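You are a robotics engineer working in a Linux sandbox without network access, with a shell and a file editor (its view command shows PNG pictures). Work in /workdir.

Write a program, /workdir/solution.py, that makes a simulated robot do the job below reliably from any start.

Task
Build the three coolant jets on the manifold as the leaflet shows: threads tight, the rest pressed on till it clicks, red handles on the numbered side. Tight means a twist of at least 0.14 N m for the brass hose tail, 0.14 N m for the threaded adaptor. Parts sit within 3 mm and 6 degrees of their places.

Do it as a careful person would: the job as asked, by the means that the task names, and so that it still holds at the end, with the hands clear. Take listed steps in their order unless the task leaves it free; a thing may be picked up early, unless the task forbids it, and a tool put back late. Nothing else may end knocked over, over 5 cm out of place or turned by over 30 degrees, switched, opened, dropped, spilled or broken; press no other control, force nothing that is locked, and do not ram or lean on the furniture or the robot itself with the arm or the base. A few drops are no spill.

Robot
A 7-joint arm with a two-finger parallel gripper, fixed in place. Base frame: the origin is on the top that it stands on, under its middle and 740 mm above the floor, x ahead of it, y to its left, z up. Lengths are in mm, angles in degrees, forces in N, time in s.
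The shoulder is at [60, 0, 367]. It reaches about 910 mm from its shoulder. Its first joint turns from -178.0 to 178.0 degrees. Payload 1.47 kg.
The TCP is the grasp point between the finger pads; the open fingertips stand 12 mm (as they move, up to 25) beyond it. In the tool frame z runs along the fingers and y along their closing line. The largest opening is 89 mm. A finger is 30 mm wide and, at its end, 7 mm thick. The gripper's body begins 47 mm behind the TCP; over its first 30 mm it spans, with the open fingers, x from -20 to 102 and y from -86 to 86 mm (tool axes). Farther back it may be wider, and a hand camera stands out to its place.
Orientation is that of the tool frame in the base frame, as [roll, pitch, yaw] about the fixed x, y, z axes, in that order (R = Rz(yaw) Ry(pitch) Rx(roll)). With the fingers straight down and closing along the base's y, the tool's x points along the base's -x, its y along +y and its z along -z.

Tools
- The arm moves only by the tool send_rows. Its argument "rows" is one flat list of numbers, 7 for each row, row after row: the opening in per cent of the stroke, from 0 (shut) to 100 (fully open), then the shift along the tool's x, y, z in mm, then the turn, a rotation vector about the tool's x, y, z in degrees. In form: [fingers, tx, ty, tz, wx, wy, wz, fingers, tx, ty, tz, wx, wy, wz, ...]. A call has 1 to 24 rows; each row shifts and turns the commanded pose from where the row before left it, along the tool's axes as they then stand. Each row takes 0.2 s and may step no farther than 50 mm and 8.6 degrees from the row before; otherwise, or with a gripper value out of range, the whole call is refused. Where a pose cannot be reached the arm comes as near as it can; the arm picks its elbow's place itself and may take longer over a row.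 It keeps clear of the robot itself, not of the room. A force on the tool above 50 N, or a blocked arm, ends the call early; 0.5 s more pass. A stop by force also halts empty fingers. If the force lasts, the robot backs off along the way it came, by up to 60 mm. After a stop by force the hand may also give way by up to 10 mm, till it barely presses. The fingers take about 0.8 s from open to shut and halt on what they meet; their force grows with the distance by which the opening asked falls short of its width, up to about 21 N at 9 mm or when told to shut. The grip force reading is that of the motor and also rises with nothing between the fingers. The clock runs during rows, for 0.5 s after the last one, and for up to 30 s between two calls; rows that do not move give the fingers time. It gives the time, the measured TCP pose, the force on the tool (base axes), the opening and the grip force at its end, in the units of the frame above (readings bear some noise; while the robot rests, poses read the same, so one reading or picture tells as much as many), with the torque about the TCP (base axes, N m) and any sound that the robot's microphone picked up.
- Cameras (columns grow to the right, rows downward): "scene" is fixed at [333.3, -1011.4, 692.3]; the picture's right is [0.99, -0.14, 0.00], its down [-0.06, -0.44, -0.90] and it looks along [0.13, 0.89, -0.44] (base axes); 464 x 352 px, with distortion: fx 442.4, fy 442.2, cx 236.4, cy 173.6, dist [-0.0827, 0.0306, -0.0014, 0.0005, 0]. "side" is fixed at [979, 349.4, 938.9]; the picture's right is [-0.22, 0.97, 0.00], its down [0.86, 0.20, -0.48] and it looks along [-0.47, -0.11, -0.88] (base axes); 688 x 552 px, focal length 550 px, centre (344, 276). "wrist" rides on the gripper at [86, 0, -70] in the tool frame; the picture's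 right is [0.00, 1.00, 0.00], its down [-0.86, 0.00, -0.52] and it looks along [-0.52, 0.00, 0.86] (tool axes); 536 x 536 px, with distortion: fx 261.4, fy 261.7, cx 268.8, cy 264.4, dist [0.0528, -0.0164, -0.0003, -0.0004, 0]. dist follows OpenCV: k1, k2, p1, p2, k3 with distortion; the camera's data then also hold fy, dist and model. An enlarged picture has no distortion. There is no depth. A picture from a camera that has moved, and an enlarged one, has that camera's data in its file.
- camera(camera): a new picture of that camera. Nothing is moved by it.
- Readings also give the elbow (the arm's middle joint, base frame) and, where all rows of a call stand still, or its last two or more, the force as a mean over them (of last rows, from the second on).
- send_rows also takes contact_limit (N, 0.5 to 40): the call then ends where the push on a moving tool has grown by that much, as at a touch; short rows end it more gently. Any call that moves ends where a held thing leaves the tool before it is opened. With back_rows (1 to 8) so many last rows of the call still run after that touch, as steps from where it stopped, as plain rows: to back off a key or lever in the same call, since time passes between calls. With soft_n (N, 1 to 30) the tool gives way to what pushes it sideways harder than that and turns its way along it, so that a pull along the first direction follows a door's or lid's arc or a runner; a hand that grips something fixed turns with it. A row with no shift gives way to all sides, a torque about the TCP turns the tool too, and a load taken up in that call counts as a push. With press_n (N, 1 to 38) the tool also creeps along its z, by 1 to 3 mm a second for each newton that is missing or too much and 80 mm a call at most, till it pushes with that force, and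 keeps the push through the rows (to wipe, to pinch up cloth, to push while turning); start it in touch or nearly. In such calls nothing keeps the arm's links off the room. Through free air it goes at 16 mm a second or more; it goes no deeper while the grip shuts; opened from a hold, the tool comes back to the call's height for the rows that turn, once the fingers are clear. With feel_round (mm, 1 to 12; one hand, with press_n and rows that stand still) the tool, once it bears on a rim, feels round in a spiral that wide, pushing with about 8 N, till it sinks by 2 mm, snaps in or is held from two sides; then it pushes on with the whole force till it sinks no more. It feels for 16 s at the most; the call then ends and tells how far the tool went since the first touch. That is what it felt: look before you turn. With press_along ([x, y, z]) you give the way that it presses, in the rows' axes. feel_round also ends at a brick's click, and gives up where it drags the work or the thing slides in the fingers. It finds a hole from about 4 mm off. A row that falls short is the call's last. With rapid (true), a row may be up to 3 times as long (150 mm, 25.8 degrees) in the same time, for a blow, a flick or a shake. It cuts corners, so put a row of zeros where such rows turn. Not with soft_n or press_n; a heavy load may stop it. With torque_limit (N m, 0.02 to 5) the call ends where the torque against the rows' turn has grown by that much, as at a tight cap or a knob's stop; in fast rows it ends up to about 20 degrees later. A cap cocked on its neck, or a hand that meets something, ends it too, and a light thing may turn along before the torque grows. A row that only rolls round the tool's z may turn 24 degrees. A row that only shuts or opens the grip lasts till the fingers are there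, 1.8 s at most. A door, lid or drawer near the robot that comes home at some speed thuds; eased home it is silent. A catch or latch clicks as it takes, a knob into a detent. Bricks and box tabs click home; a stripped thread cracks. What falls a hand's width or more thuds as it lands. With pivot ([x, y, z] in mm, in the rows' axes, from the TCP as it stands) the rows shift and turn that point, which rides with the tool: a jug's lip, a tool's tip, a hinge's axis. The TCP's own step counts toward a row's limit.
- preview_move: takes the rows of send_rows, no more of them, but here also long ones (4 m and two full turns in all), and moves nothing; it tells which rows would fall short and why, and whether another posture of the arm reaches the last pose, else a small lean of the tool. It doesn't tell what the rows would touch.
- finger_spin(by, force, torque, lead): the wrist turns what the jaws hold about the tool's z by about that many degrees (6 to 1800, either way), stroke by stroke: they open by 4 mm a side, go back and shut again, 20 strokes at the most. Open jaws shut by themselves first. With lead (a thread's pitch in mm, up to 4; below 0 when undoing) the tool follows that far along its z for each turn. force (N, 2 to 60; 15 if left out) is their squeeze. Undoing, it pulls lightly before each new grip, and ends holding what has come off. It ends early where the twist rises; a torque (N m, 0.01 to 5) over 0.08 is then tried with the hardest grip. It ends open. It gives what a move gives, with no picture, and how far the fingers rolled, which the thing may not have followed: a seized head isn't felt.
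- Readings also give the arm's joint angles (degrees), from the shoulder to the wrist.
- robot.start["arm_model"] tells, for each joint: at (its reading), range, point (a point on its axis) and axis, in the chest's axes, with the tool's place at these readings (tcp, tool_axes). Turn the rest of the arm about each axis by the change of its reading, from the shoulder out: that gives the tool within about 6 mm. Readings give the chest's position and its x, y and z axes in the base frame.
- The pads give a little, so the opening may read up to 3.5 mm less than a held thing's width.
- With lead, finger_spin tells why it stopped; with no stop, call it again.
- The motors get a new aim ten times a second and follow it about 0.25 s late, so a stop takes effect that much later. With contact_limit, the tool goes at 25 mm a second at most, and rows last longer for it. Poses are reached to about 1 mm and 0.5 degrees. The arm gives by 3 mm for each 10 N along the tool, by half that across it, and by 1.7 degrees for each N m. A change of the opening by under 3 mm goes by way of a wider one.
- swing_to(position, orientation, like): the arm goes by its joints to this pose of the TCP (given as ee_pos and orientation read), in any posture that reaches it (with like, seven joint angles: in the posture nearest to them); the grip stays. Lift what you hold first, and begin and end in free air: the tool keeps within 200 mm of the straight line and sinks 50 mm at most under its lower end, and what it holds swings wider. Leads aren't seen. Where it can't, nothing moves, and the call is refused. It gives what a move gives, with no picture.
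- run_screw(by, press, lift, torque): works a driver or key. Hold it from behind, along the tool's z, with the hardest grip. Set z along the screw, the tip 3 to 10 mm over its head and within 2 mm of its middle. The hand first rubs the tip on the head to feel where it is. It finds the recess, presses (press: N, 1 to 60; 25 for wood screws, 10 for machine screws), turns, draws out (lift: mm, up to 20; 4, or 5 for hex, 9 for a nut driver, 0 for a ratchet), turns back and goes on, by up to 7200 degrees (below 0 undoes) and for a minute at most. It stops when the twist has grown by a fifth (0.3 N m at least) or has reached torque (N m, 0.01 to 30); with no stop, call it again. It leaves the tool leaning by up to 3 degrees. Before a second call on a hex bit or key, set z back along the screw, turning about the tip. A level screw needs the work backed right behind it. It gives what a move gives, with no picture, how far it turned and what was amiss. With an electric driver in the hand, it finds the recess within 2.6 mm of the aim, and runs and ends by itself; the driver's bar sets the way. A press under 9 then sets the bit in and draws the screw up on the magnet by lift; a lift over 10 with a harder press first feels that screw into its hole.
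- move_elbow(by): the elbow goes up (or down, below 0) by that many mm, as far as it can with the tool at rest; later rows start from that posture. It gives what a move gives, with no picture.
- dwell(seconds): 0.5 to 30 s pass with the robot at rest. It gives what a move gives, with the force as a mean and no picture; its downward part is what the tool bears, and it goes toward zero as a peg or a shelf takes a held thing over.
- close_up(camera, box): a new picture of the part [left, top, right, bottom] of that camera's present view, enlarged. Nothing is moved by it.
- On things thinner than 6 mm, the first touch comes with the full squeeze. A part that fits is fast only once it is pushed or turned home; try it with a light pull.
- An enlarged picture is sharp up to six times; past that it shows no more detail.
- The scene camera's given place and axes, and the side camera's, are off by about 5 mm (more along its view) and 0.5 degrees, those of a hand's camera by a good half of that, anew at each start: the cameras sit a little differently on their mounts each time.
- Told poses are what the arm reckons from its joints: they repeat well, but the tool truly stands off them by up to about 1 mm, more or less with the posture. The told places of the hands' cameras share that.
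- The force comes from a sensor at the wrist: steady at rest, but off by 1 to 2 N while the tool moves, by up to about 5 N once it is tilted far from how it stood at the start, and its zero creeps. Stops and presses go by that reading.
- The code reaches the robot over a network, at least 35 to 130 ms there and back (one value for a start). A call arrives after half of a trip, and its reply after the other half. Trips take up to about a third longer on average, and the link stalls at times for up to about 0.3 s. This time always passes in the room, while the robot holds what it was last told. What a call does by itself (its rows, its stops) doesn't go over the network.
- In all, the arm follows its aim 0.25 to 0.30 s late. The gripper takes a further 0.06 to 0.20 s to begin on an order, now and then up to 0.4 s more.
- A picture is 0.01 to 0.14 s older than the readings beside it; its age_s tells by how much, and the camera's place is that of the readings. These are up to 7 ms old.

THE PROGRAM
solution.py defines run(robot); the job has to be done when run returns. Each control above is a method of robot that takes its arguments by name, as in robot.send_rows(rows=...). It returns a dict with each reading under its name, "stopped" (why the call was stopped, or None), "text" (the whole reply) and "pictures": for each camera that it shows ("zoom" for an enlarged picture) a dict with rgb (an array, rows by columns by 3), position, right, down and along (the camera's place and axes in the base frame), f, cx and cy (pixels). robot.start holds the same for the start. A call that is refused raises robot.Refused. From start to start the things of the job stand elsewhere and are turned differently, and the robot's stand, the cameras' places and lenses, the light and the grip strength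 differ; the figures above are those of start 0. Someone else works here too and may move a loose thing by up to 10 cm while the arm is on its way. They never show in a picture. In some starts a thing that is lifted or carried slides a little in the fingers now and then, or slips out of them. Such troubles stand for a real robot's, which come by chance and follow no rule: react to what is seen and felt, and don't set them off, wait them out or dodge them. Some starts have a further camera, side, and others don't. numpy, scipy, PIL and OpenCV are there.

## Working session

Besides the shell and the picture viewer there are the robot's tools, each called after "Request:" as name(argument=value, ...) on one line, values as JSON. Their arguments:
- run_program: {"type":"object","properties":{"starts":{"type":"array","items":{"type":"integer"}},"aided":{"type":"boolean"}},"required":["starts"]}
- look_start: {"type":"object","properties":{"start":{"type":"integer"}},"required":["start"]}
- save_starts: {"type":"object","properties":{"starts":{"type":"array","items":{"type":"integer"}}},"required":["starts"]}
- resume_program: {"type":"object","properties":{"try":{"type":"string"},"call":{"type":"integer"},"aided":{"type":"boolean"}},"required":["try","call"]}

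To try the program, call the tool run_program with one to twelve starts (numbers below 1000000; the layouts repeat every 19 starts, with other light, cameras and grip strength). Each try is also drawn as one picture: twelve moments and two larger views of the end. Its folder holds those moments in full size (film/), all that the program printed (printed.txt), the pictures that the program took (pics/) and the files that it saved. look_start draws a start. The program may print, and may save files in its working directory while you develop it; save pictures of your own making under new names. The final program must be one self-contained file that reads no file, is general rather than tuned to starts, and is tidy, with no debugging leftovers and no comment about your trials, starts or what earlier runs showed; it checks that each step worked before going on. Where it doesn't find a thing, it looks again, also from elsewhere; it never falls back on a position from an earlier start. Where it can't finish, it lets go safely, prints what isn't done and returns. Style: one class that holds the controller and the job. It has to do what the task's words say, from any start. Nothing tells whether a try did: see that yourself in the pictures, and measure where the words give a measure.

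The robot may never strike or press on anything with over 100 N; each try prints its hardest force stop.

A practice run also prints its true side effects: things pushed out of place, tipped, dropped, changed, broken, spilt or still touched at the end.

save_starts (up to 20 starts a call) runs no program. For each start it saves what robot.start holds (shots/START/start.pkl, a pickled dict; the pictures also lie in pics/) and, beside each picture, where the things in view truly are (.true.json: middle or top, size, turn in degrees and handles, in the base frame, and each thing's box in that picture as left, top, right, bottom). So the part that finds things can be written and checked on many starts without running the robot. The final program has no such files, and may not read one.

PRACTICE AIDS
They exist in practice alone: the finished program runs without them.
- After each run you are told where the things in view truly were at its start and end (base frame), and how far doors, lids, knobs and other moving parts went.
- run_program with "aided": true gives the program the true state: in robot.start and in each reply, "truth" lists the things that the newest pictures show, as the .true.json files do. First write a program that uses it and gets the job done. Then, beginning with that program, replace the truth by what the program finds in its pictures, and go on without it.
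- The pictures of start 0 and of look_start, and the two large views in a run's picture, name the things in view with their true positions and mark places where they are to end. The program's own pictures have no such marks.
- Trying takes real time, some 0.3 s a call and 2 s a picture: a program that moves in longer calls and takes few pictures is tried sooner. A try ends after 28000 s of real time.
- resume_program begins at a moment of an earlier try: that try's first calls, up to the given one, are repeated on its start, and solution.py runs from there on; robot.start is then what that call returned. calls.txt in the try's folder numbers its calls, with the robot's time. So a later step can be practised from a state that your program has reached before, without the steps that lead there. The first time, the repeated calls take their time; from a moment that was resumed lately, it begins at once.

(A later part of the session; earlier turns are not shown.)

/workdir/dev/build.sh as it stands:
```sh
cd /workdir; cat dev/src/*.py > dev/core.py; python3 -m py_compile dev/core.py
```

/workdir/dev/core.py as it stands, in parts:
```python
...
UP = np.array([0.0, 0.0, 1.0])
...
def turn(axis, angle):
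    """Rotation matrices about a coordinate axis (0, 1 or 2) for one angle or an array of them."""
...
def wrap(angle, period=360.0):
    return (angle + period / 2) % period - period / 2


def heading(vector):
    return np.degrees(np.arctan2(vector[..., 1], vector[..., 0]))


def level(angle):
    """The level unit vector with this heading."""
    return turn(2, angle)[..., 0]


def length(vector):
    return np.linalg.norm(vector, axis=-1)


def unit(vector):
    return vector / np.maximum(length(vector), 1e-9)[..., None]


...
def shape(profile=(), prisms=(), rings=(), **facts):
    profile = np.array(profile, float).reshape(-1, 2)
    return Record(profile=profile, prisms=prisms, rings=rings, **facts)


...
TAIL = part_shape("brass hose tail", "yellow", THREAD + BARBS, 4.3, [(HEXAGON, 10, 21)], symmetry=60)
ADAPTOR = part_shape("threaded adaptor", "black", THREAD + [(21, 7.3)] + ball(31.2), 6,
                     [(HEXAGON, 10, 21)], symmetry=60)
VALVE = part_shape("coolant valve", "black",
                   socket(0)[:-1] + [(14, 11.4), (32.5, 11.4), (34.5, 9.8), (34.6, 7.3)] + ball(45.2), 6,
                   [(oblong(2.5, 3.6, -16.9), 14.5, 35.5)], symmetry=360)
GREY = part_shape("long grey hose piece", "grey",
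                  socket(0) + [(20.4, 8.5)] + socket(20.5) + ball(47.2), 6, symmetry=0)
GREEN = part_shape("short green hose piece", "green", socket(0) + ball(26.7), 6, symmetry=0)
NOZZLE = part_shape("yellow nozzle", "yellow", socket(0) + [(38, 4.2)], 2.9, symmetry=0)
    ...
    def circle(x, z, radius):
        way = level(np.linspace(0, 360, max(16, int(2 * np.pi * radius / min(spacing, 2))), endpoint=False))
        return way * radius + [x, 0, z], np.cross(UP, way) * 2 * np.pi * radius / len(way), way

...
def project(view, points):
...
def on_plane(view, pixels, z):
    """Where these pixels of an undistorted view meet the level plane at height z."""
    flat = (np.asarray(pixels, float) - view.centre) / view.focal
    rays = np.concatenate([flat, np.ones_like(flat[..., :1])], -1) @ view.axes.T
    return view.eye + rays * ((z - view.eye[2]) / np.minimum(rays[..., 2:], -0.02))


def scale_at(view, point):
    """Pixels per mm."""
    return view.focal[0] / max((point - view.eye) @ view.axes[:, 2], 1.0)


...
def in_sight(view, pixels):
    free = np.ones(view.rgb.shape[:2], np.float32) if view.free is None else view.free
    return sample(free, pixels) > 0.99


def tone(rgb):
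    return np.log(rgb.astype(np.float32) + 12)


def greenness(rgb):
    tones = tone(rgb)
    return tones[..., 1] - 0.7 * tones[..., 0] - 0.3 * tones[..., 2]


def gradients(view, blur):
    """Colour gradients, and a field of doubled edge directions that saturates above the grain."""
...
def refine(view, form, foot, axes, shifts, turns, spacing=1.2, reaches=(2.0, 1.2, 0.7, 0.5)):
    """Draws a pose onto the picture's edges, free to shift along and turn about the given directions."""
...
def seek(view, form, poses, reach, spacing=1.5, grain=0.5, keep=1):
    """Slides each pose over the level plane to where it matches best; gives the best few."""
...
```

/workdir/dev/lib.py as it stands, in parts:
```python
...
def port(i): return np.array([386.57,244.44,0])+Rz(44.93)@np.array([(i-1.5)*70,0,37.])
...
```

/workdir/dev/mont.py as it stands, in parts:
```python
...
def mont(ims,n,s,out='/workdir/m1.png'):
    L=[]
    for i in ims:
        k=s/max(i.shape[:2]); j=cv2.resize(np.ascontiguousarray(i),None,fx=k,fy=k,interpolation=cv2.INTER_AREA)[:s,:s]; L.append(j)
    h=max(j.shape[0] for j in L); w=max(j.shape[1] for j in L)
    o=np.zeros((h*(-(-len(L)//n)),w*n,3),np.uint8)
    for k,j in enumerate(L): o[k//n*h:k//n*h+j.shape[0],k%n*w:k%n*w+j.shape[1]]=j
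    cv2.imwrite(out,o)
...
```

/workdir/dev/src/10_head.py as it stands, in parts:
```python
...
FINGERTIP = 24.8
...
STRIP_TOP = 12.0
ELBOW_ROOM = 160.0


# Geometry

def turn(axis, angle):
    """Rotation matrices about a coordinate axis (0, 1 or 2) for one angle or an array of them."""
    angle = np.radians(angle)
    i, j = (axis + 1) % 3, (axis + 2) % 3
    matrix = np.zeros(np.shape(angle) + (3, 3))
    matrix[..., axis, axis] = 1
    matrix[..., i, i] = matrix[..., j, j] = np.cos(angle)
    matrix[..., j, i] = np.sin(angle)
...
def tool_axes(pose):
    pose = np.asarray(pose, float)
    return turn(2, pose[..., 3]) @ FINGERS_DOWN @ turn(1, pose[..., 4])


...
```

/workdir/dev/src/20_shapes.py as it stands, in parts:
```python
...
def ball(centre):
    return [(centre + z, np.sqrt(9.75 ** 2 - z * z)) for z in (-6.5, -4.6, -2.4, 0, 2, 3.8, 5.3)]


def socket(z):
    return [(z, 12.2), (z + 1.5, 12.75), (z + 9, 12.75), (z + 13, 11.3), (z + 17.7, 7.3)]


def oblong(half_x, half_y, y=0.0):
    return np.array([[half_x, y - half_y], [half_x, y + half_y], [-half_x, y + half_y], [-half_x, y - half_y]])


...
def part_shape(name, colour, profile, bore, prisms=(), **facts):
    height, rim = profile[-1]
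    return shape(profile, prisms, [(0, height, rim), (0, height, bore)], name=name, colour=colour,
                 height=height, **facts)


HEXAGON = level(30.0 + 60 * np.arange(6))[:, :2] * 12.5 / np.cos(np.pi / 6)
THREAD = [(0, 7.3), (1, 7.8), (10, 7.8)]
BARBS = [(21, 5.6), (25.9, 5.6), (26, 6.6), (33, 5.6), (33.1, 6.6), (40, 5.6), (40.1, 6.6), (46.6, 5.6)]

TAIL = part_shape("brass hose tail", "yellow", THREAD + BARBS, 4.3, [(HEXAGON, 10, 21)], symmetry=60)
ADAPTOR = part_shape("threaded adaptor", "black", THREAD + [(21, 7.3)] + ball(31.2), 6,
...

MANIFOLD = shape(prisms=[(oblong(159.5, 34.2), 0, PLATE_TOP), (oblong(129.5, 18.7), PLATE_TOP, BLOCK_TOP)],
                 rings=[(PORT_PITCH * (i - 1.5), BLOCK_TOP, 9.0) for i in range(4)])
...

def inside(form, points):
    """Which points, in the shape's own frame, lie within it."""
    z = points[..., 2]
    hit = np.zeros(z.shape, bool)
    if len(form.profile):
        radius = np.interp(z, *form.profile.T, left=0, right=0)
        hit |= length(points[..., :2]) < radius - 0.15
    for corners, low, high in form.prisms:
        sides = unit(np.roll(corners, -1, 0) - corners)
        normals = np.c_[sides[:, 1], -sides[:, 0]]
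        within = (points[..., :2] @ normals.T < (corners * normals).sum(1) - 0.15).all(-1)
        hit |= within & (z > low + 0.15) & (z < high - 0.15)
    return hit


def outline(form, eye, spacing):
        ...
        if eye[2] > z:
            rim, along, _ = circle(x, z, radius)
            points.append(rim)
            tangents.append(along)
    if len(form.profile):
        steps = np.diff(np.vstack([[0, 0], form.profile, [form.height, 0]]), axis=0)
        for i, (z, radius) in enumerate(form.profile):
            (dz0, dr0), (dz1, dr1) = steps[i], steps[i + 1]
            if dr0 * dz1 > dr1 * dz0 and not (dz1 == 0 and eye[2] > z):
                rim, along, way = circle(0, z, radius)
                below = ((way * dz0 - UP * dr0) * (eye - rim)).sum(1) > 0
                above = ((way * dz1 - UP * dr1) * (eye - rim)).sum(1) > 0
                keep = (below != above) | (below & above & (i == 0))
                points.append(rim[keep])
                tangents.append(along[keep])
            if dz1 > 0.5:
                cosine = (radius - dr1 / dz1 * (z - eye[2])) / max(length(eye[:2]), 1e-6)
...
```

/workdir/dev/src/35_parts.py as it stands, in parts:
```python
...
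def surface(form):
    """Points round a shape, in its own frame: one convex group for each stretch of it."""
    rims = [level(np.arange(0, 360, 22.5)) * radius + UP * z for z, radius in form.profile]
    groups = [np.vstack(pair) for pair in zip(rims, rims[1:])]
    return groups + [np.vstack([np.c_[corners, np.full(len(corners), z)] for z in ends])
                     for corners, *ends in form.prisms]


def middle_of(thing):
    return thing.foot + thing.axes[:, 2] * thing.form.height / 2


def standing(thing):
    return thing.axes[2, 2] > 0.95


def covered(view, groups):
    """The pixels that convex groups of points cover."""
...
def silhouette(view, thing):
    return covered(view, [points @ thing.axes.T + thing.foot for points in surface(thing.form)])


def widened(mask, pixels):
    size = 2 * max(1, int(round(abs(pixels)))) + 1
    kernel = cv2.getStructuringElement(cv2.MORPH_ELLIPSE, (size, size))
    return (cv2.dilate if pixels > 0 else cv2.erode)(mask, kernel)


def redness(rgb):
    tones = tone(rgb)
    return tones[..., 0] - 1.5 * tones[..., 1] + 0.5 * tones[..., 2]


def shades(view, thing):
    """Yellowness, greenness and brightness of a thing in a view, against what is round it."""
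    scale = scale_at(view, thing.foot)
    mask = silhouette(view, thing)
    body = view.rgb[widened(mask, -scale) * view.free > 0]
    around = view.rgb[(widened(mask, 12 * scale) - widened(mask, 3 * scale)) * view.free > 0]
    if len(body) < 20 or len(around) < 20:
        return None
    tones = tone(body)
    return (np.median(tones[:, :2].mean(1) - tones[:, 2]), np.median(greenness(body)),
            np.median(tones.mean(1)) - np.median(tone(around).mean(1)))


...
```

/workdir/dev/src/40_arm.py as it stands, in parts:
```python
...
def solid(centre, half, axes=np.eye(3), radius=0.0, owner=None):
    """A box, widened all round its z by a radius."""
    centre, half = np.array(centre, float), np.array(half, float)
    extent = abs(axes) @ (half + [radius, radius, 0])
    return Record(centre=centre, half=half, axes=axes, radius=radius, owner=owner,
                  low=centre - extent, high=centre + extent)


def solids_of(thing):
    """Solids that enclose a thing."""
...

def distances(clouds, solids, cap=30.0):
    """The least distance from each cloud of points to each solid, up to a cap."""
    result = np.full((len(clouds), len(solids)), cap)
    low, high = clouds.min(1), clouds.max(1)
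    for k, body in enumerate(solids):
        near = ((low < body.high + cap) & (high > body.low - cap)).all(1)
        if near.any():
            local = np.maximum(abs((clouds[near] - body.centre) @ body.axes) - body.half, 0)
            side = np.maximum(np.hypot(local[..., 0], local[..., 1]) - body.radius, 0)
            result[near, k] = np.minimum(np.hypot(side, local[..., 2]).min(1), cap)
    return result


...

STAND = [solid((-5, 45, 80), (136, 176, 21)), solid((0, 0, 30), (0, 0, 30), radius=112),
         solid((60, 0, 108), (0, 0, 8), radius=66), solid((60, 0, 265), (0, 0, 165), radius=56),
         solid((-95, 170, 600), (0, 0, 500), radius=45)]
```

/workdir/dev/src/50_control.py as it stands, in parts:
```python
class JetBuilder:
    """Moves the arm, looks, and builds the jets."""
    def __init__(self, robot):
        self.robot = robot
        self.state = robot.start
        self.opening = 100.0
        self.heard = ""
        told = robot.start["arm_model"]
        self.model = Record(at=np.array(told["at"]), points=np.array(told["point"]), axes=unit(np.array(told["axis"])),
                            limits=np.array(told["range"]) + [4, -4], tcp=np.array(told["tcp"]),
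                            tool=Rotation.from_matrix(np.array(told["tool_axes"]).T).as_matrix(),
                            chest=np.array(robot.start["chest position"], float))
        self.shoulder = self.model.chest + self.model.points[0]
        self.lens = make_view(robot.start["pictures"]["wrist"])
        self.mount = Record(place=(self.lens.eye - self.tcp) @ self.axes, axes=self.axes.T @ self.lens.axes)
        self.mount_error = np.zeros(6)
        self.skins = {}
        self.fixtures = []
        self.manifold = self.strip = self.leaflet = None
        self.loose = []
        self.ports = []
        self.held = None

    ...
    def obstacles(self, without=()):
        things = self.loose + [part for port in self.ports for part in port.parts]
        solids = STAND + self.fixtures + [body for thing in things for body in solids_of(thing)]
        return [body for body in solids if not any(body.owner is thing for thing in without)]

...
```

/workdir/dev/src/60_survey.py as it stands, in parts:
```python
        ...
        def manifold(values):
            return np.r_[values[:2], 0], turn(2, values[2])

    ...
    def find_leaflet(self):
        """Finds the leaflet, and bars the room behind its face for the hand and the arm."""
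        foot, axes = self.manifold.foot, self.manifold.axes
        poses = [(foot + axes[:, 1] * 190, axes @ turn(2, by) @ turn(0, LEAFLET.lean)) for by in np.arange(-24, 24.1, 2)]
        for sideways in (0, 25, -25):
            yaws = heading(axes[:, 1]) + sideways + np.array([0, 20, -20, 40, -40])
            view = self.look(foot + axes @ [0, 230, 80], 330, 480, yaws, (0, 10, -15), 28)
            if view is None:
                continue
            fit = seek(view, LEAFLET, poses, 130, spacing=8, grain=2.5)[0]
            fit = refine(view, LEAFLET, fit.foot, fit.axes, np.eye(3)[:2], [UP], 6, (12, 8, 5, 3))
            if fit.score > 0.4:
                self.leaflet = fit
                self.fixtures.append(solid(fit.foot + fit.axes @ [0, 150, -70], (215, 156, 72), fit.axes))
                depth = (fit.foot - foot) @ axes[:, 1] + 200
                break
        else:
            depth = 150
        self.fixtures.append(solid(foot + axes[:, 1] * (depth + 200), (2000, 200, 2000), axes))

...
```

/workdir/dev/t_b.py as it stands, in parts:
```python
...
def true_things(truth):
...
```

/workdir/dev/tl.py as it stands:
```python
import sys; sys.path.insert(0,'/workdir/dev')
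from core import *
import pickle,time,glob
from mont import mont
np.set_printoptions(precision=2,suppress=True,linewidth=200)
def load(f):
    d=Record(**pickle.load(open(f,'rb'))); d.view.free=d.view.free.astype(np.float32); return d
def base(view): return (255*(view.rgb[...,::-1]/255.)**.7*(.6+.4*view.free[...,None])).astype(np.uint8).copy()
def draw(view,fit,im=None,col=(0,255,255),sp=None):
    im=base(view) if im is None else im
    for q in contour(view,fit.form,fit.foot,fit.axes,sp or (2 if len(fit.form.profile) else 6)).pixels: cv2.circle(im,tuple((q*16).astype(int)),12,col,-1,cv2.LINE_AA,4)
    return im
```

```bash
cd /workdir; python3 - <<'E'
import re
p='dev/src/35_parts.py'; s=open(p).read()
s=s[:s.index('def shades(view, thing):')]
s+='''def colour_fits(view, thing):
    """Whether the picture has the thing's colour where the thing is said to be."""
    scale = scale_at(view, thing.foot)
    mask = silhouette(view, thing)
    body = view.rgb[widened(mask, -scale) * view.free > 0]
    around = view.rgb[(widened(mask, 12 * scale) - widened(mask, 3 * scale)) * view.free > 0]
    if len(body) < 20 or len(around) < 20:
        return False
    yellow, green = np.median(yellowness(body)), np.median(greenness(body))
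    light = np.median(tone(body).mean(1)) - np.median(tone(around).mean(1))
    plain = yellow < 0.4 and abs(green) < 0.17
    return {"yellow": yellow > 0.6, "green": green > 0.22 and yellow < 0.5,
            "grey": plain and light > -0.22, "black": plain and light < -0.1}[thing.form.colour]


def busy_spots(view, scale, hidden):
    """Pixels round which edges run in all directions, as they do on a small part, the busiest first."""
    busy = 0
    for size in (scale, 1.6 * scale):
        field = gradients(view, 0.6 * size).field * (1 - hidden)[..., None]
        busy = np.maximum(busy, cv2.GaussianBlur(length(field), (0, 0), 6 * size)
                          - length(cv2.GaussianBlur(field, (0, 0), 6 * size)))
    peaks = (busy == cv2.dilate(busy, np.ones((int(10 * scale) * 2 + 1,) * 2))) & (busy > 0.2)
    return np.argwhere(peaks)[np.argsort(-busy[peaks])][:, ::-1].astype(float)


def likely_shapes(view, pixel, scale):
    """The shapes whose colour shows round a pixel."""
    mask = cv2.circle(np.zeros(view.rgb.shape[:2], np.uint8), pixel.astype(int).tolist(), int(13 * scale), 1, -1)
    patch = view.rgb[mask > 0]
    yellow = yellowness(patch) > 0.75
    green = (greenness(patch) > 0.27) & ~yellow
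    shapes = [TAIL, NOZZLE] * bool(yellow.mean() > 0.15) + [GREEN] * bool(green.mean() > 0.15)
    return shapes + [ADAPTOR, VALVE, GREY] * bool((yellow | green).mean() < 0.4)


def turn_handle(view, valve):
    """Turns a valve about its axis till its handle covers the red in the picture; tells how well it does."""
    red = np.clip((redness(view.rgb) - 0.35) * 4, 0, 1) * view.free
    *body, handle = surface(VALVE)
    hull = covered(view, [points @ valve.axes.T + valve.foot for points in body])
    reach = covered(view, [np.vstack([handle @ (valve.axes @ turn(2, by)).T for by in range(0, 360, 30)]) + valve.foot])
    red = red * widened(reach, 2)
    options = []
    for by in range(0, 360, 8):
        axes = valve.axes @ turn(2, by)
        mask = covered(view, [handle @ axes.T + valve.foot]) * view.free
        if (view.eye - middle_of(valve)) @ axes[:, 1] > 0:
            mask = mask * (1 - hull)
        options.append(((red * mask).sum() / (np.maximum(red, mask).sum() + 10), axes))
    overlap, valve.axes = max(options, key=lambda option: option[0])
    return overlap


def fit_standing(view, form, foot, reach):
    """The best fit of a part that stands upright near a place."""
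    yaws = range(0, 60, 15) if form.symmetry == 60 else [0]
    fit = seek(view, form, [(foot, turn(2, yaw)) for yaw in yaws], reach, grain=0.7)[0]
    fit = refine(view, form, fit.foot, fit.axes, np.eye(3)[:2], [UP] * bool(form.symmetry == 60), reaches=(2, 1))
    if form is VALVE:
        turn_handle(view, fit)
    return refine(view, form, fit.foot, fit.axes, np.eye(3)[:2], [UP] * bool(form.symmetry), reaches=(1.2, 0.7, 0.5))


def fit_lying(view, form, middle, reach):
    """The best fit of a part that lies on its side near a place of the surface under it."""
    def resting(fit):
        lowest = (np.vstack(surface(form)[:len(form.profile)]) @ fit.axes[2]).min() + fit.foot[2]
        at = middle_of(fit)
        fit.foot = fit.foot + on_plane(view, project(view, at), at[2] - lowest + middle[2]) - at
        return fit

    poses = []
    for yaw in range(0, 360, 15):
        axes = turn(2, yaw) @ turn(1, 97)
        poses.append((middle + UP * 11.5 - axes[:, 2] * form.height / 2, axes))
    fits = []
    for fit in seek(view, form, poses, reach, spacing=2, grain=0.9, keep=2):
        for reaches in ((2.5, 1.5), (1.2, 0.8), (0.7, 0.5)):
            turns = [UP, unit(np.cross(UP, fit.axes[:, 2]))] + [fit.axes[:, 2]] * bool(form.symmetry)
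            fit = resting(refine(view, form, fit.foot, fit.axes, np.eye(3)[:2], turns, reaches=reaches))
            if form is VALVE and reaches[0] > 2:
                turn_handle(view, fit)
        fits.append(fit)
    return max(fits, key=lambda fit: fit.score)
'''
s=s.replace('''def redness(rgb):''','''def yellowness(rgb):
    tones = tone(rgb)
    return tones[..., :2].mean(-1) - tones[..., 2]


def redness(rgb):''')
open(p,'w').write(s)
p='dev/src/40_arm.py'; s=open(p).read()
s=s.replace('''def distances(''','''def corners_of(body):
    """Points whose hull is a solid, with more between its ends."""
    rim = level(np.arange(0, 360, 22.5))
    rim = rim * body.radius + np.sign(rim.round(3)) * body.half
    return np.vstack([rim + UP * z for z in np.linspace(-1, 1, 9) * body.half[2]]) @ body.axes.T + body.centre


def distances(''')
open(p,'w').write(s)
p='dev/src/60_survey.py'; s=open(p).read()
s=s.replace('''self.fixtures.append(solid(foot + axes[:, 1] * (depth + 200), (2000, 200, 2000), axes))''','''along = (self.shoulder - foot) @ axes[:, 0]
        self.bounds = [solid(foot + axes @ [0, depth + 200, 0], (2000, 200, 2000), axes)]
        self.bounds += [solid(foot + axes[:, 0] * side * (max(590, side * along + 250) + 200), (200, 2000, 2000), axes)
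                        for side in (1, -1)]''').replace('''"""Finds the leaflet, and bars the room behind its face for the hand and the arm."""''','''"""Finds the leaflet, and bars the room behind it and beyond the work for the hand and the arm."""''')
open(p,'w').write(s)
p='dev/src/50_control.py'; s=open(p).read()
s=s.replace("        self.fixtures = []\n","        self.fixtures = []\n        self.bounds = []\n").replace("STAND + self.fixtures + [body","STAND + self.fixtures + self.bounds + [body")
open(p,'w').write(s)
E
cat > dev/src/65_map.py <<'E'

    # Keeping track of the loose parts

    def on_manifold(self, place):
        """A place in the manifold's own frame."""
        return (place - self.manifold.foot) @ self.manifold.axes

    def supports(self, place, margin):
        """The heights of the surfaces near a place on which a part may rest."""
        heights = [0.0]
        for thing in filter(None, (self.manifold, self.strip)):
            own = (place - thing.foot) @ thing.axes
            heights += [high for corners, _, high in thing.form.prisms
                        if (abs(own[:2]) < corners.max(0) + margin).all()]
        return heights

    def identify(self, view, pixel):
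        """The part that shows at a pixel, standing or lying, if there is one."""
        place = on_plane(view, pixel, 24.0)
        forms = likely_shapes(view, pixel, scale_at(view, place))
        best = Record(score=0.0)
        for fitter, rise, sure in ((fit_standing, 24.0, 0.7), (fit_lying, 12.0, 1.0)):
            for form in forms:
                for z in self.supports(place, 10):
                    fit = fitter(view, form, on_plane(view, pixel, z + rise) - UP * rise, 15)
                    if fit.score > best.score and z in self.supports(middle_of(fit), 3) and colour_fits(view, fit):
                        best = fit
            if not 0.2 < best.score < sure:
                break
        return best if best.score > 0.5 else None

    def parts_in(self, view, known=()):
        """The loose parts that a view shows, other than the known ones."""
        plate = self.fixtures[0]
        built = [part for port in self.ports for part in port.parts]
        hidden = covered(view, [corners_of(body) for body in STAND + self.fixtures if body is not plate])
        for part in built + list(known):
            hidden |= silhouette(view, part)
        scale = scale_at(view, on_plane(view, np.array(hidden.shape[::-1]) / 2, 20.0))
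        hidden = widened(hidden | (view.free < 1), 2 * scale)
        parts = []
        for pixel in busy_spots(view, scale, hidden):
            along, across, _ = self.on_manifold(on_plane(view, pixel, 24.0))
            if hidden[int(pixel[1]), int(pixel[0])] > 1 or abs(along) > 560 or not -240 < across < 400:
                continue
            part = self.identify(view, pixel)
            if part and all(length(middle_of(part) - middle_of(other)) > 18 for other in [*parts, *known, *built]):
                parts.append(part)
                hidden[widened(silhouette(view, part), 3 * scale) > 0] = 2
        return parts
E
sh dev/build.sh; cd dev; cat > t_c.py <<'E'
from t_b import *
def fake(run):
    m,strip,leaf,err=pickle.load(open(run+'/fix.pkl','rb'))
    s=JetBuilder.__new__(JetBuilder); s.manifold=m; s.strip=strip; s.ports=[]; s.loose=[]
    s.fixtures=solids_of(m)+solids_of(strip)+[solid(leaf.foot + leaf.axes @ [0, 150, -70], (215, 156, 72), leaf.axes)]
    return s
def compare(v,found,truth,tag):
    T=true_things(truth); errs=[]; bad=False
    for p in found:
        t=min(T,key=lambda t:length(t.c-middle_of(p))); e=middle_of(p)-t.c; t.hit=True
        if length(e)>4 or t.form.name!=p.form.name or standing(p)!=(t.axes is not None): print(tag,'BAD',p.form.name,round(p.score,2),standing(p),'true',t.form.name,e,project(v,middle_of(p))); bad=True
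        else: errs.append((*e,p.score,wrap(heading(p.axes[:,0])-heading(t.axes[:,0]),p.form.symmetry) if p.form.symmetry and t.axes is not None else 0))
    for t in T:
        q=project(v,t.c); m=15*scale_at(v,t.c)
        if not hasattr(t,'hit') and q.min()>m and q.max()<536-m: print(tag,'MISS',t.form.name,q); bad=True
    return errs,bad
if __name__=='__main__':
    E=[]; ims=[]; t0=time.time(); n=0
    for run in sorted(glob.glob('/workdir/runs/011_*')):
        s=fake(run)
        for f in sorted(glob.glob(run+'/v00[5-9].pkl')):
            d=load(f); found=s.parts_in(d.view); n+=1
            e,bad=compare(d.view,found,d.truth,f[-11:-4]); E+=e
            if bad:
                im=base(d.view)
                for p in found: draw(d.view,p,im)
                ims.append(im)
    print(len(E),(time.time()-t0)/n); print(np.percentile(E,[0,5,50,95,100],axis=0))
    if ims: mont(ims[:9],3,480)
E
python3 t_c.py
```

```text
20/v007 BAD long grey hose piece 0.75 True true long grey hose piece [-4.52  1.64  0.  ] [496.91 506.83]
20/v007 BAD threaded adaptor 0.61 True true threaded adaptor [-3.4   0.97 -6.  ] [323.05 495.74]
20/v007 BAD short green hose piece 0.77 True true short green hose piece [ 4.81 -0.94  0.  ] [  6.69 125.97]
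20/v008 BAD short green hose piece 0.84 True true short green hose piece [-4.71 -0.15  0.  ] [512.07 462.64]
20/v009 BAD yellow nozzle 0.87 True true yellow nozzle [1.68 4.66 0.  ] [ 61.81 474.63]
20/v009 BAD yellow nozzle 0.83 True true yellow nozzle [-3.41  3.12  0.  ] [363.45 526.9 ]
21/v005 BAD yellow nozzle 0.71 True true brass hose tail [ 3.59  2.13 -4.3 ] [320.95 439.11]
23/v007 BAD long grey hose piece 0.58 True true long grey hose piece [4.2  3.07 0.  ] [304.03 525.01]
23/v007 BAD short green hose piece 0.51 False true short green hose piece [ 2.07  2.14 -4.43] [428.55  -2.04]
27/v007 BAD long grey hose piece 0.58 False true long grey hose piece [ -4.23 -11.61 -12.88] [496.2  534.22]
27/v008 BAD brass hose tail 0.59 True true yellow nozzle [5.55 5.79 4.3 ] [284.39 529.21]
27/v008 MISS brass hose tail [446.58 484.32]
27/v009 MISS brass hose tail [246.86 500.47]
30/v006 MISS coolant valve [508.24 369.14]
30/v007 BAD short green hose piece 0.81 True true short green hose piece [ 0.69 -4.47  0.  ] [143.95  10.08]
30/v007 BAD long grey hose piece 0.81 True true long grey hose piece [3.58 2.22 0.  ] [167.74 473.  ]
30/v007 BAD short green hose piece 0.8 True true short green hose piece [ 3.77 -1.64  0.  ] [ 98.64 285.55]
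30/v007 BAD coolant valve 0.51 True true coolant valve [-2.65  5.14  0.  ] [521.07 282.68]
30/v007 MISS coolant valve [516.31 497.72]
30/v009 BAD short green hose piece 0.74 True true short green hose piece [3.22 2.95 0.  ] [185.5  526.22]
30/v009 BAD yellow nozzle 0.86 True true yellow nozzle [4.78 0.83 0.  ] [ 85.17 444.05]
31/v007 BAD threaded adaptor 0.75 True true threaded adaptor [ 0.72  0.58 -6.  ] [432.08 156.33]
34/v007 BAD threaded adaptor 0.72 True true threaded adaptor [ 0.92 -1.93 -6.  ] [283.51 170.69]
36/v005 MISS long grey hose piece [ 24.83 279.58]
213 3.1199199771881103
[[-3.54 -3.26 -0.    0.51 -6.05]
 [-2.62 -2.22  0.    0.65 -2.23]
 [ 0.25  0.24  0.    0.79  0.  ]
 [ 2.17  2.54  0.    0.91  1.5 ]
 [ 3.5   3.3   0.55  0.97 71.2 ]]
```

```bash
cd /workdir/dev; cat > t_d.py <<'E'
from t_c import *
import os
for run in sorted(glob.glob('/workdir/runs/011_*')):
    s=fake(run); obs=[]
    for f in sorted(glob.glob(run+'/v00[1-9].pkl')):
        d=load(f); v=d.view; s.mount=d.mount
        err=pickle.load(open(run+'/fix.pkl','rb'))[3]; s.aim(v,err)
        for t in true_things(d.truth):
            if t.axes is None: continue
            q=project(v,t.c)
            if q.min()<30 or q.max()>505: continue
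            fit=fit_standing(v,t.form,t.foot,8)
            if fit.score>.6: obs.append((v,project(v,middle_of(fit)),t.c,f[-5],middle_of(fit)-t.c))
    def res(x): return np.concatenate([(project(s.aim(v,x),c)-p)/scale_at(v,c) for v,p,c,*_ in obs])
    r=least_squares(res,err,loss='soft_l1')
    print(run[-2:],len(obs),'mine',err,'best',r.x,'rms',np.sqrt((res(err)**2).mean()).round(2),np.sqrt((res(r.x)**2).mean()).round(2))
    if run[-2:] in('20','30'):
        for k in '123456789':
            e=[o[4][:2] for o in obs if o[3]==k]
            if e: print('   ',k,len(e),np.mean(e,0),np.std(e,0))
E
python3 t_d.py
```

```text
20 36 mine [-2.82  1.97  2.71 -0.28  0.11  1.38] best [-3.06 -0.86  2.33 -0.37  0.17  0.07] rms 2.8 0.62
    1 8 [-0.66  0.98] [3.12 1.94]
    2 2 [1.57 2.9 ] [0.72 0.27]
    3 2 [1.94 2.27] [0.79 0.18]
    4 8 [-2.09 -0.71] [3.88 2.67]
    5 4 [0.2  0.32] [1.07 1.09]
    6 1 [-0.7  -3.15] [0. 0.]
    7 6 [-1.6   0.92] [2.55 1.45]
    8 1 [-0.56  1.61] [0. 0.]
    9 4 [-0.87  1.79] [1.72 1.83]
21 45 mine [-0.46  0.04 -0.09 -0.16  0.04  0.52] best [-2.01 -1.08 -1.59 -0.28  0.39 -0.03] rms 1.63 0.91
23 44 mine [-0.72  0.25  1.6  -0.16 -0.14 -0.01] best [-2.35 -1.06  1.16 -0.41  0.13 -0.09] rms 1.31 1.2
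26 38 mine [-5.38  2.51  5.43 -0.05 -0.02  0.32] best [-5.89  1.88  5.86 -0.09 -0.08  0.1 ] rms 1.32 1.05
27 35 mine [0.47 1.54 0.37 0.01 0.15 0.31] best [ 1.25  0.59  0.17 -0.02  0.04  0.02] rms 0.86 0.6
30 41 mine [ 1.64  5.38  1.79 -0.06 -0.21  1.28] best [ 1.05  0.56  1.44 -0.38 -0.12 -0.14] rms 2.79 0.92
    1 7 [1.86 0.69] [2.6  3.27]
    2 4 [ 3.38 -0.04] [0.77 2.17]
    3 3 [ 3.52 -0.2 ] [0.88 1.91]
    4 8 [-0.63 -1.17] [1.41 3.87]
    5 4 [0.47 0.51] [1.47 1.65]
    6 1 [-2.2  -2.35] [0. 0.]
    7 3 [ 3.25 -0.77] [0.6  2.18]
    8 5 [-1.81  1.29] [1.26 1.64]
    9 6 [1.39 0.74] [1.82 1.62]
31 30 mine [-1.32  0.23  3.95 -0.12  0.11  0.38] best [-2.06  3.43  2.49  0.27  0.33  0.21] rms 1.68 1.42
32 40 mine [-2.45 -0.37  2.16  0.19  0.05  0.76] best [-0.08 -2.14  3.18  0.13 -0.36 -0.06] rms 1.55 0.63
34 37 mine [-0.92  1.64  1.18 -0.03  0.12 -0.26] best [ 2.9   1.32  2.19  0.03 -0.49 -0.38] rms 1.38 1.15
36 34 mine [-1.53  1.83 -4.6  -0.23 -0.22  0.02] best [-3.24  1.16 -4.26 -0.29 -0.03 -0.07] rms 0.9 0.86
```

```bash
cd /workdir; python3 - <<'E'
p='dev/src/65_map.py'; s=open(p).read()
a=s.index('    def supports('); b=s.index('    def identify(')
s=s[:a]+'''    def supports(self, place, margin):
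        """The heights of the topmost surfaces within a margin of a place."""
        slack = {0.0: -np.inf}
        for thing in filter(None, (self.manifold, self.strip)):
            own = (place - thing.foot) @ thing.axes
            slack.update({high: (abs(own[:2]) - corners.max(0)).max() for corners, _, high in thing.form.prisms})
        floor = max(z for z in slack if slack[z] < -margin)
        return [z for z in slack if z >= floor and slack[z] < margin]

'''+s[b:]
s=s.replace('''        return best if best.score > 0.5 else None''','''        return best if best.score > 0.5 and wholly_shown(view, best) else None''')
s=s.replace("self.supports(place, 10)","self.supports(place, 18)")
open(p,'w').write(s)
p='dev/src/35_parts.py'; s=open(p).read()
s=s.replace('''def widened(''','''def wholly_shown(view, thing):
    return in_sight(view, project(view, np.vstack(surface(thing.form)) @ thing.axes.T + thing.foot)).mean() > 0.85


def widened(''')
open(p,'w').write(s)
E
sh dev/build.sh; cd dev; cat > t_e.py <<'E'
from t_c import *
ims=[]
def crop(im,q,r=60):
    im=cv2.copyMakeBorder(im,r,r,r,r,0); x,y=int(q[0]),int(q[1]); return cv2.resize(im[y:y+2*r,x:x+2*r],None,fx=3,fy=3,interpolation=cv2.INTER_CUBIC)
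for f,q,form,fitter in (('21/v005',(321,439),TAIL,fit_standing),('27/v008',(446,484),TAIL,fit_lying),('27/v009',(247,500),TAIL,fit_lying),('30/v006',(508,369),VALVE,fit_standing),('30/v007',(516,497),VALVE,fit_standing),('36/v005',(25,280),GREY,fit_standing)):
    d=load('/workdir/runs/011_start%s.pkl'%f); v=d.view; q=np.array(q,float); r=24 if fitter is fit_standing else 12
    fit=fitter(v,form,on_plane(v,q,r)-UP*r,15); print(f,round(fit.score,2),colour_fits(v,fit),wholly_shown(v,fit),[x.name[:12] for x in likely_shapes(v,q,scale_at(v,fit.foot))],fit.axes[:,2])
    ims+=[crop(base(v),q),crop(draw(v,fit),q)]
mont(ims,4,360)
E
python3 t_e.py
```

```text
21/v005 0.68 True True ['brass hose t', 'yellow nozzl'] [0. 0. 1.]
27/v008 0.49 True True ['brass hose t', 'yellow nozzl'] [ 0.71  0.7  -0.13]
27/v009 0.45 True True ['brass hose t', 'yellow nozzl'] [ 0.69  0.71 -0.11]
30/v006 0.05 True True ['threaded ada', 'coolant valv', 'long grey ho'] [0. 0. 1.]
30/v007 0.71 True True ['threaded ada', 'coolant valv', 'long grey ho'] [0. 0. 1.]
36/v005 0.69 True True ['threaded ada', 'coolant valv', 'long grey ho'] [0. 0. 1.]
```

View /workdir/m1.png

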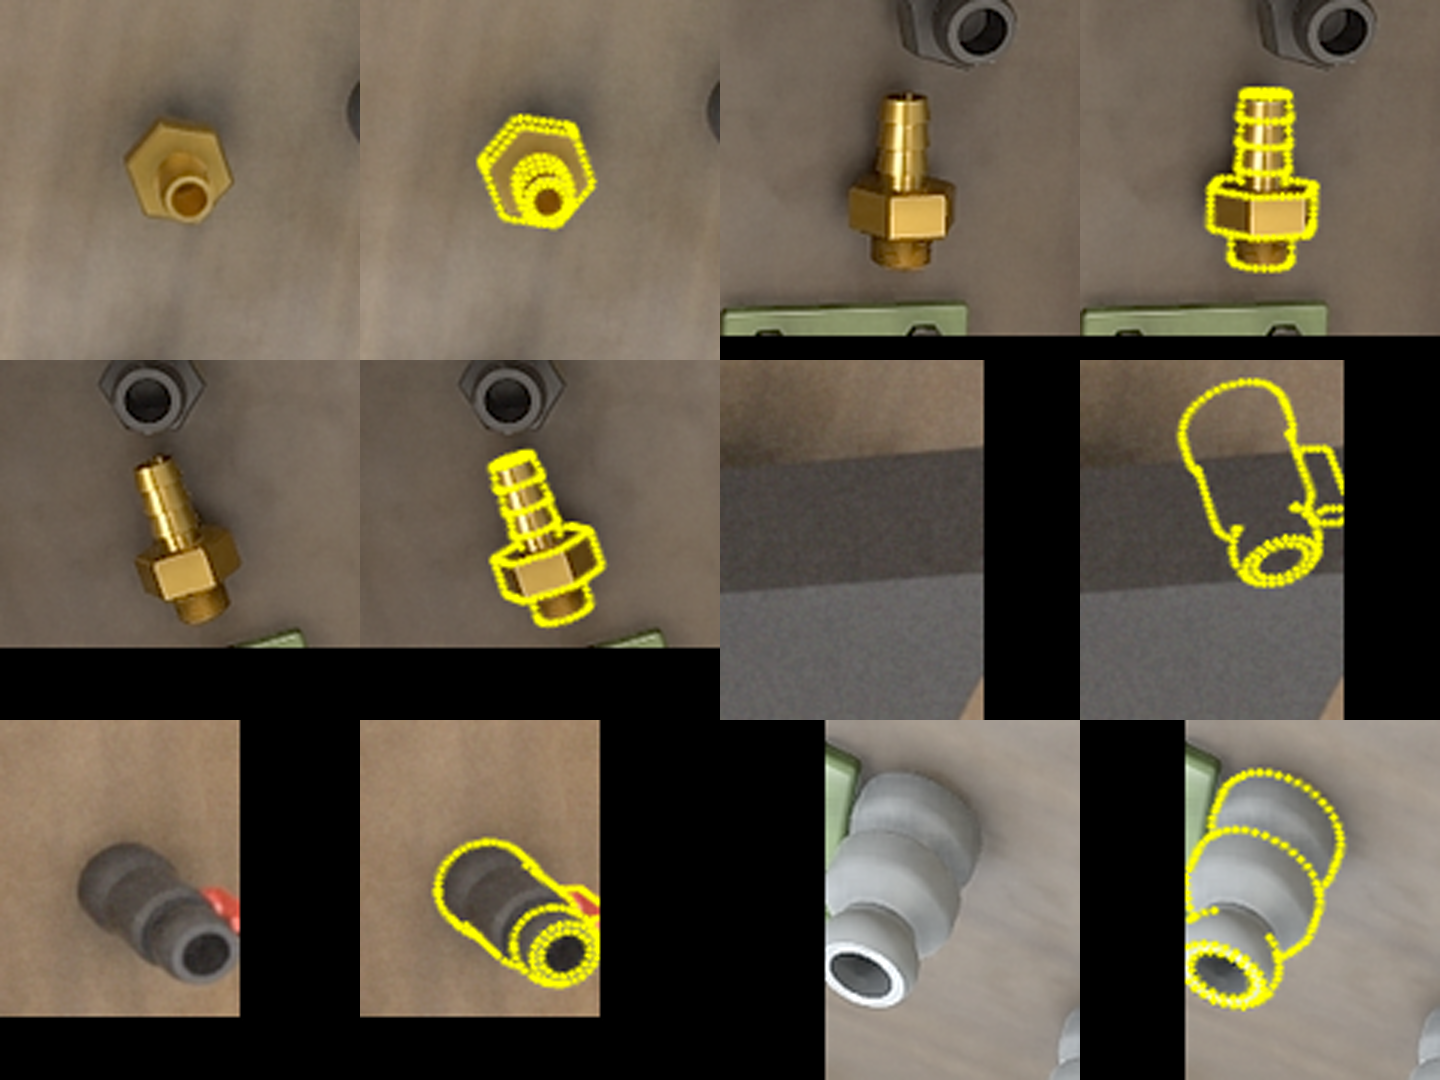

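```bash
cd /workdir; python3 - <<'E'
p='dev/src/20_shapes.py'; s=open(p).read()
s=s.replace('''            if dr0 * dz1 > dr1 * dz0 and not (dz1 == 0 and eye[2] > z):''','''            faint = np.hypot(dz0, dr0) < 1.05
            if dr0 * dz1 > dr1 * dz0 and not faint and not (dz1 == 0 and eye[2] > z):''')
open(p,'w').write(s)
p='dev/t_c.py'; s=open(p).read()
s=s.replace("length(e)>4","length(e)>5.5").replace("m=15*scale","m=22*scale")
open(p,'w').write(s)
E
sh dev/build.sh; cd dev; python3 t_e.py | head -3; python3 t_c.py
```

```text
21/v005 0.82 True True ['brass hose t', 'yellow nozzl'] [0. 0. 1.]
27/v008 0.7 True True ['brass hose t', 'yellow nozzl'] [ 0.71  0.69 -0.13]
27/v009 0.61 True True ['brass hose t', 'yellow nozzl'] [ 0.69  0.71 -0.12]
27/v009 MISS brass hose tail [246.86 500.47]
30/v006 MISS coolant valve [508.24 369.14]
31/v007 BAD threaded adaptor 0.75 True true threaded adaptor [ 0.72  0.58 -6.  ] [432.08 156.33]
34/v007 BAD threaded adaptor 0.72 True true threaded adaptor [ 0.92 -1.93 -6.  ] [283.51 170.69]
205 3.085247802734375
[[-4.71 -3.26 -0.    0.6  -6.13]
 [-2.69 -2.28  0.    0.66 -2.21]
 [ 0.29  0.41  0.    0.81  0.  ]
 [ 2.28  2.63  0.    0.91  1.21]
 [ 4.78  4.66  0.64  0.97 12.39]]
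```

```bash
cd /workdir; python3 - <<'E'
p='dev/src/20_shapes.py'; s=open(p).read()
a=s.index('TAIL = part_shape'); b=s.index('MANIFOLD = shape')
s=s[:a]+'''TAIL = part_shape("brass hose tail", "yellow", THREAD + BARBS, 4.3, [(HEXAGON, 10, 21)], symmetry=60, grip=12)
ADAPTOR = part_shape("threaded adaptor", "black", THREAD + [(21, 7.3)] + ball(31.2), 6,
                     [(HEXAGON, 10, 21)], symmetry=60, grip=12)
VALVE = part_shape("coolant valve", "black",
                   socket(0)[:-1] + [(14, 11.4), (32.5, 11.4), (34.5, 9.8), (34.6, 7.3)] + ball(45.2), 6,
                   [(oblong(2.5, 3.6, -16.9), 14.5, 35.5)], symmetry=360, grip=16)
GREY = part_shape("long grey hose piece", "grey",
                  socket(0) + [(20.4, 8.5)] + socket(20.5) + ball(47.2), 6, symmetry=0, grip=19)
GREEN = part_shape("short green hose piece", "green", socket(0) + ball(26.7), 6, symmetry=0, grip=2)
NOZZLE = part_shape("yellow nozzle", "yellow", socket(0) + [(38, 4.2)], 2.9, symmetry=0, grip=2)
STEPS = [(TAIL, [0])] + [(form, [1, 2, 3]) for form in (ADAPTOR, VALVE, GREY, GREEN, NOZZLE)]

'''+s[b:]
s=s.replace('''def inside(form, points):''','''def threaded(form):
    return form.symmetry == 60


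def inside(form, points):''')
open(p,'w').write(s)

p='dev/src/10_head.py'; s=open(p).read()
s=s.replace("ELBOW_ROOM = 160.0\n","""ELBOW_ROOM = 160.0
TRAVEL_FLOOR = 62.0
THREAD_FREE = 6.0
THREAD_DEPTH = 10.0
THREAD_LEAD = 1.3
TIGHT = 0.21
SNAP_DEPTH = 11.5


class Setback(Exception):
    \"\"\"A step did not go as planned and has to be taken again.\"\"\"
""")
open(p,'w').write(s)

p='dev/src/35_parts.py'; s=open(p).read()
s=s.replace("form.symmetry == 60","threaded(form)").replace("bool(threaded(form))","threaded(form)")
open(p,'w').write(s)

p='dev/src/40_arm.py'; s=open(p).read()
s=s.replace('''STAND = [''','''def points_of(thing):
    return np.vstack(surface(thing.form)) @ thing.axes.T + thing.foot


def width_between(form, foot, up, grow):
    """How wide a part is between the pads, if these were larger by a margin; all in the tool frame."""
    pad = np.dstack(np.meshgrid(np.arange(-15 - grow, 15.01 + grow, 0.5), 0,
                                np.arange(FINGERTIP + grow, -13, -0.5))).reshape(3, -1)
    pad = np.stack(np.meshgrid(np.arange(-15 - grow, 15.01 + grow, 0.5), 0,
                               np.arange(FINGERTIP + grow, -13, -0.5)), -1).reshape(-1, 3) - foot
    along = pad @ up
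    radius = np.interp(along, *form.profile.T, left=0, right=0)
    if threaded(form):
        radius[(along > 10) & (along < 21)] = 12.5
    return 2 * np.sqrt(max((radius ** 2 - (pad * pad).sum(1) + along ** 2).max(), 0))


def grips_of(form):
    """Ways to hold a part that squeeze it squarely, the best first. Tilt is the tool's when the part is upright."""
    def grip(tilt, height, offset, direct):
        up = turn(1, -tilt) @ -UP
        foot = np.array([offset, 0, FINGERTIP]) - up * height
        least, width, most = (width_between(form, foot, up, grow) for grow in (-1, 0, 1.5))
        tip = height - (15 + offset * np.sign(tilt)) * abs(up[0])
        cost = abs(tilt) / 12 + abs(offset) / 10 + (26 - width) / 4 + abs(height - form.grip) / 15 + 10 * (not direct)
        return Record(tilt=tilt, foot=foot, width=width, direct=direct, cost=cost,
                      sound=least > 9 and most - least < 0.8 and tip > 1.5)

    grips = [grip(0, form.grip, offset, True) for offset in (0, 6, -6)]
    for tilt in (0, 12, -12, 24, -24, 34, -34, 44, -42, 54, 60, 66):
        offsets = -np.sign(tilt) * np.array([12, 8, 4, 0]) if tilt else (0, 9, -9)
        options = [grip(tilt, height, offset, False) for height in np.arange(2, 44, 2.0) for offset in offsets]
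        chosen = []
        for option in sorted((each for each in options if each.sound), key=lambda each: each.cost):
            if all(length(option.foot - other.foot) > 4.5 for other in chosen):
                chosen.append(option)
        grips += chosen
    return sorted(grips, key=lambda each: each.cost)


def grip_poses(part, grip):
    """The tool poses at which a grip takes a part as it stands or lies."""
    axis, form = part.axes[:, 2], part.form
    if standing(part):
        own, lean = heading(part.axes[:, 0]), 0.0
        if threaded(form):
            yaws = own + np.arange(30, 390, 60.0)
        elif form is VALVE and grip.direct:
            yaws = own + 90 + np.add.outer([0, 180], [0, 8, -8, 15, -15]).ravel()
        else:
            yaws = own + np.arange(0, 360, 15.0)
        tilts = np.full(len(yaws), grip.tilt, float)
    else:
        lean = np.degrees(np.arccos(axis[2]))
        yaws, tilts = heading(axis) + np.array([180, 0]), grip.tilt + np.array([-lean, lean])
    poses = np.c_[np.zeros((len(yaws), 3)), yaws, tilts]
    poses[:, :3] = part.foot - tool_axes(poses) @ grip.foot
    return poses[abs(tilts - 12) < 58]


def placing_pose(held, foot, yaw):
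    """The tool pose that stands a held part upright on a place."""
    pose = np.array([0, 0, 0, yaw, np.degrees(np.arctan2(held.axes[0, 2], -held.axes[2, 2]))])
    pose[:3] = foot - tool_axes(pose) @ held.foot
    return pose


STAND = [''')
s=s.replace('''    pad = np.dstack(np.meshgrid(np.arange(-15 - grow, 15.01 + grow, 0.5), 0,
                                np.arange(FINGERTIP + grow, -13, -0.5))).reshape(3, -1)
''','').replace("own, lean = heading(part.axes[:, 0]), 0.0","own = heading(part.axes[:, 0])")
a=s.index('def points_of'); b=s.index('def width_between'); po=s[a:b]; s=s[:a]+s[b:]
open(p,'w').write(s)
p='dev/src/35_parts.py'; s=open(p).read()
s=s.replace('def middle_of(',po+'def middle_of(').replace("project(view, np.vstack(surface(thing.form)) @ thing.axes.T + thing.foot)","project(view, points_of(thing))")
open(p,'w').write(s)
E
sh dev/build.sh; cd dev; python3 - <<'E'
from tl import *
for f,_ in STEPS:
    t=time.time(); G=grips_of(f); print(f.name,len(G),round(time.time()-t,1))
    for tilt in (0,24,44,66,-42):
        print('  ',tilt,[(round(float(-(g.foot-[0,0,FINGERTIP])[2]/-np.cos(np.radians(tilt)))),round(float(g.width),1)) for g in G if g.tilt==tilt][:9])
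E
```

```text
brass hose tail 185 0.5
   0 [(12, 25.0), (12, 25.0), (12, 25.0), (12, 25.0), (6, 25.0), (18, 25.0), (12, 25.0), (12, 25.0), (6, 25.0)]
   24 [(12, 25.0), (18, 25.0), (12, 25.0), (6, 25.0), (20, 25.0), (14, 25.0), (6, 25.0), (20, 25.0), (28, 13.2)]
   44 [(12, 25.0), (18, 25.0), (12, 25.0), (20, 25.0), (14, 25.0), (22, 24.9), (4, 25.0), (34, 13.1), (28, 13.1)]
   66 [(16, 25.0), (22, 25.0), (12, 25.0), (24, 24.8), (6, 25.0), (20, 25.0), (38, 13.2), (26, 13.2), (40, 13.1)]
   -42 [(12, 25.0), (18, 25.0), (12, 25.0), (20, 25.0), (14, 25.0), (22, 24.9), (4, 25.0), (34, 13.1), (28, 13.1)]
threaded adaptor 146 0.5
   0 [(12, 25.0), (12, 25.0), (12, 25.0), (12, 25.0), (6, 25.0), (18, 25.0), (12, 25.0), (12, 25.0), (6, 25.0)]
   24 [(12, 25.0), (18, 25.0), (12, 25.0), (6, 25.0), (20, 25.0), (14, 25.0), (6, 25.0), (20, 25.0), (26, 19.5)]
   44 [(12, 25.0), (18, 25.0), (12, 25.0), (20, 25.0), (14, 25.0), (22, 24.9), (4, 25.0), (32, 19.4), (28, 19.5)]
   66 [(16, 25.0), (22, 25.0), (12, 25.0), (24, 24.8), (6, 25.0), (20, 25.0), (34, 19.3), (30, 19.5)]
   -42 [(12, 25.0), (18, 25.0), (12, 25.0), (20, 25.0), (14, 25.0), (22, 24.9), (4, 25.0), (30, 19.5), (32, 19.4)]
coolant valve 175 0.4
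   0 [(16, 22.8), (16, 22.8), (16, 22.8), (8, 25.5), (16, 22.8), (2, 25.5), (22, 22.8), (8, 25.5), (8, 25.5)]
   24 [(8, 25.5), (16, 22.8), (22, 22.8), (8, 25.5), (28, 22.8), (16, 22.8), (22, 22.8), (30, 22.8), (24, 22.8)]
   44 [(16, 22.8), (22, 22.8), (10, 25.4), (16, 22.8), (28, 22.8), (22, 22.8), (30, 22.8), (24, 22.8), (32, 22.8)]
   66 [(12, 25.3), (24, 22.8), (10, 25.5), (30, 22.8), (18, 22.8), (36, 22.6), (24, 22.8), (32, 22.8), (34, 22.7)]
   -42 [(16, 22.8), (22, 22.8), (10, 25.4), (28, 22.8), (16, 22.8), (22, 22.8), (30, 22.8), (24, 22.8), (32, 22.8)]
long grey hose piece 163 0.4
   0 [(19, 25.5), (19, 25.5), (19, 25.5), (18, 25.5), (24, 25.5), (12, 25.5), (6, 25.5), (18, 25.5), (18, 25.5)]
   24 [(18, 25.5), (24, 25.5), (12, 25.5), (26, 25.5), (18, 25.5), (6, 25.5), (20, 25.5), (12, 25.5), (28, 25.5)]
   44 [(20, 25.5), (14, 25.5), (26, 25.5), (20, 25.5), (28, 25.5), (14, 25.5), (22, 25.5), (8, 25.5), (30, 25.5)]
   66 [(18, 25.5), (24, 25.5), (30, 25.5), (26, 25.5), (18, 25.5), (34, 25.2), (12, 25.5), (30, 25.5), (6, 25.5)]
   -42 [(20, 25.5), (14, 25.5), (26, 25.5), (20, 25.5), (28, 25.5), (14, 25.5), (22, 25.5), (8, 25.5), (30, 25.5)]
short green hose piece 112 0.4
   0 [(2, 25.5), (2, 25.5), (2, 25.5), (2, 25.5), (8, 25.5), (2, 25.5), (2, 25.5), (8, 25.5), (8, 25.5)]
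   24 [(8, 25.5), (6, 25.5), (8, 25.5), (18, 19.5), (24, 19.5), (18, 19.5), (26, 19.5), (20, 19.5), (28, 19.3)]
   44 [(10, 25.4), (4, 25.5), (10, 25.4), (20, 19.5), (26, 19.5), (20, 19.5), (28, 19.3), (22, 19.5), (28, 19.3)]
   66 [(12, 25.3), (8, 25.5), (30, 19.3), (20, 19.5), (28, 19.4), (30, 19.2)]
   -42 [(10, 25.4), (4, 25.5), (10, 25.4), (20, 19.5), (26, 19.5), (20, 19.5), (28, 19.3), (22, 19.5), (28, 19.3)]
yellow nozzle 70 0.4
   0 [(2, 25.5), (2, 25.5), (2, 25.5), (2, 25.5), (8, 25.5), (2, 25.5), (2, 25.5), (8, 25.5), (8, 25.5)]
   24 [(8, 25.5), (6, 25.5), (8, 25.5)]
   44 [(10, 25.4), (4, 25.5), (10, 25.4)]
   66 [(12, 25.3), (8, 25.5)]
   -42 [(10, 25.4), (4, 25.5), (10, 25.4)]
```

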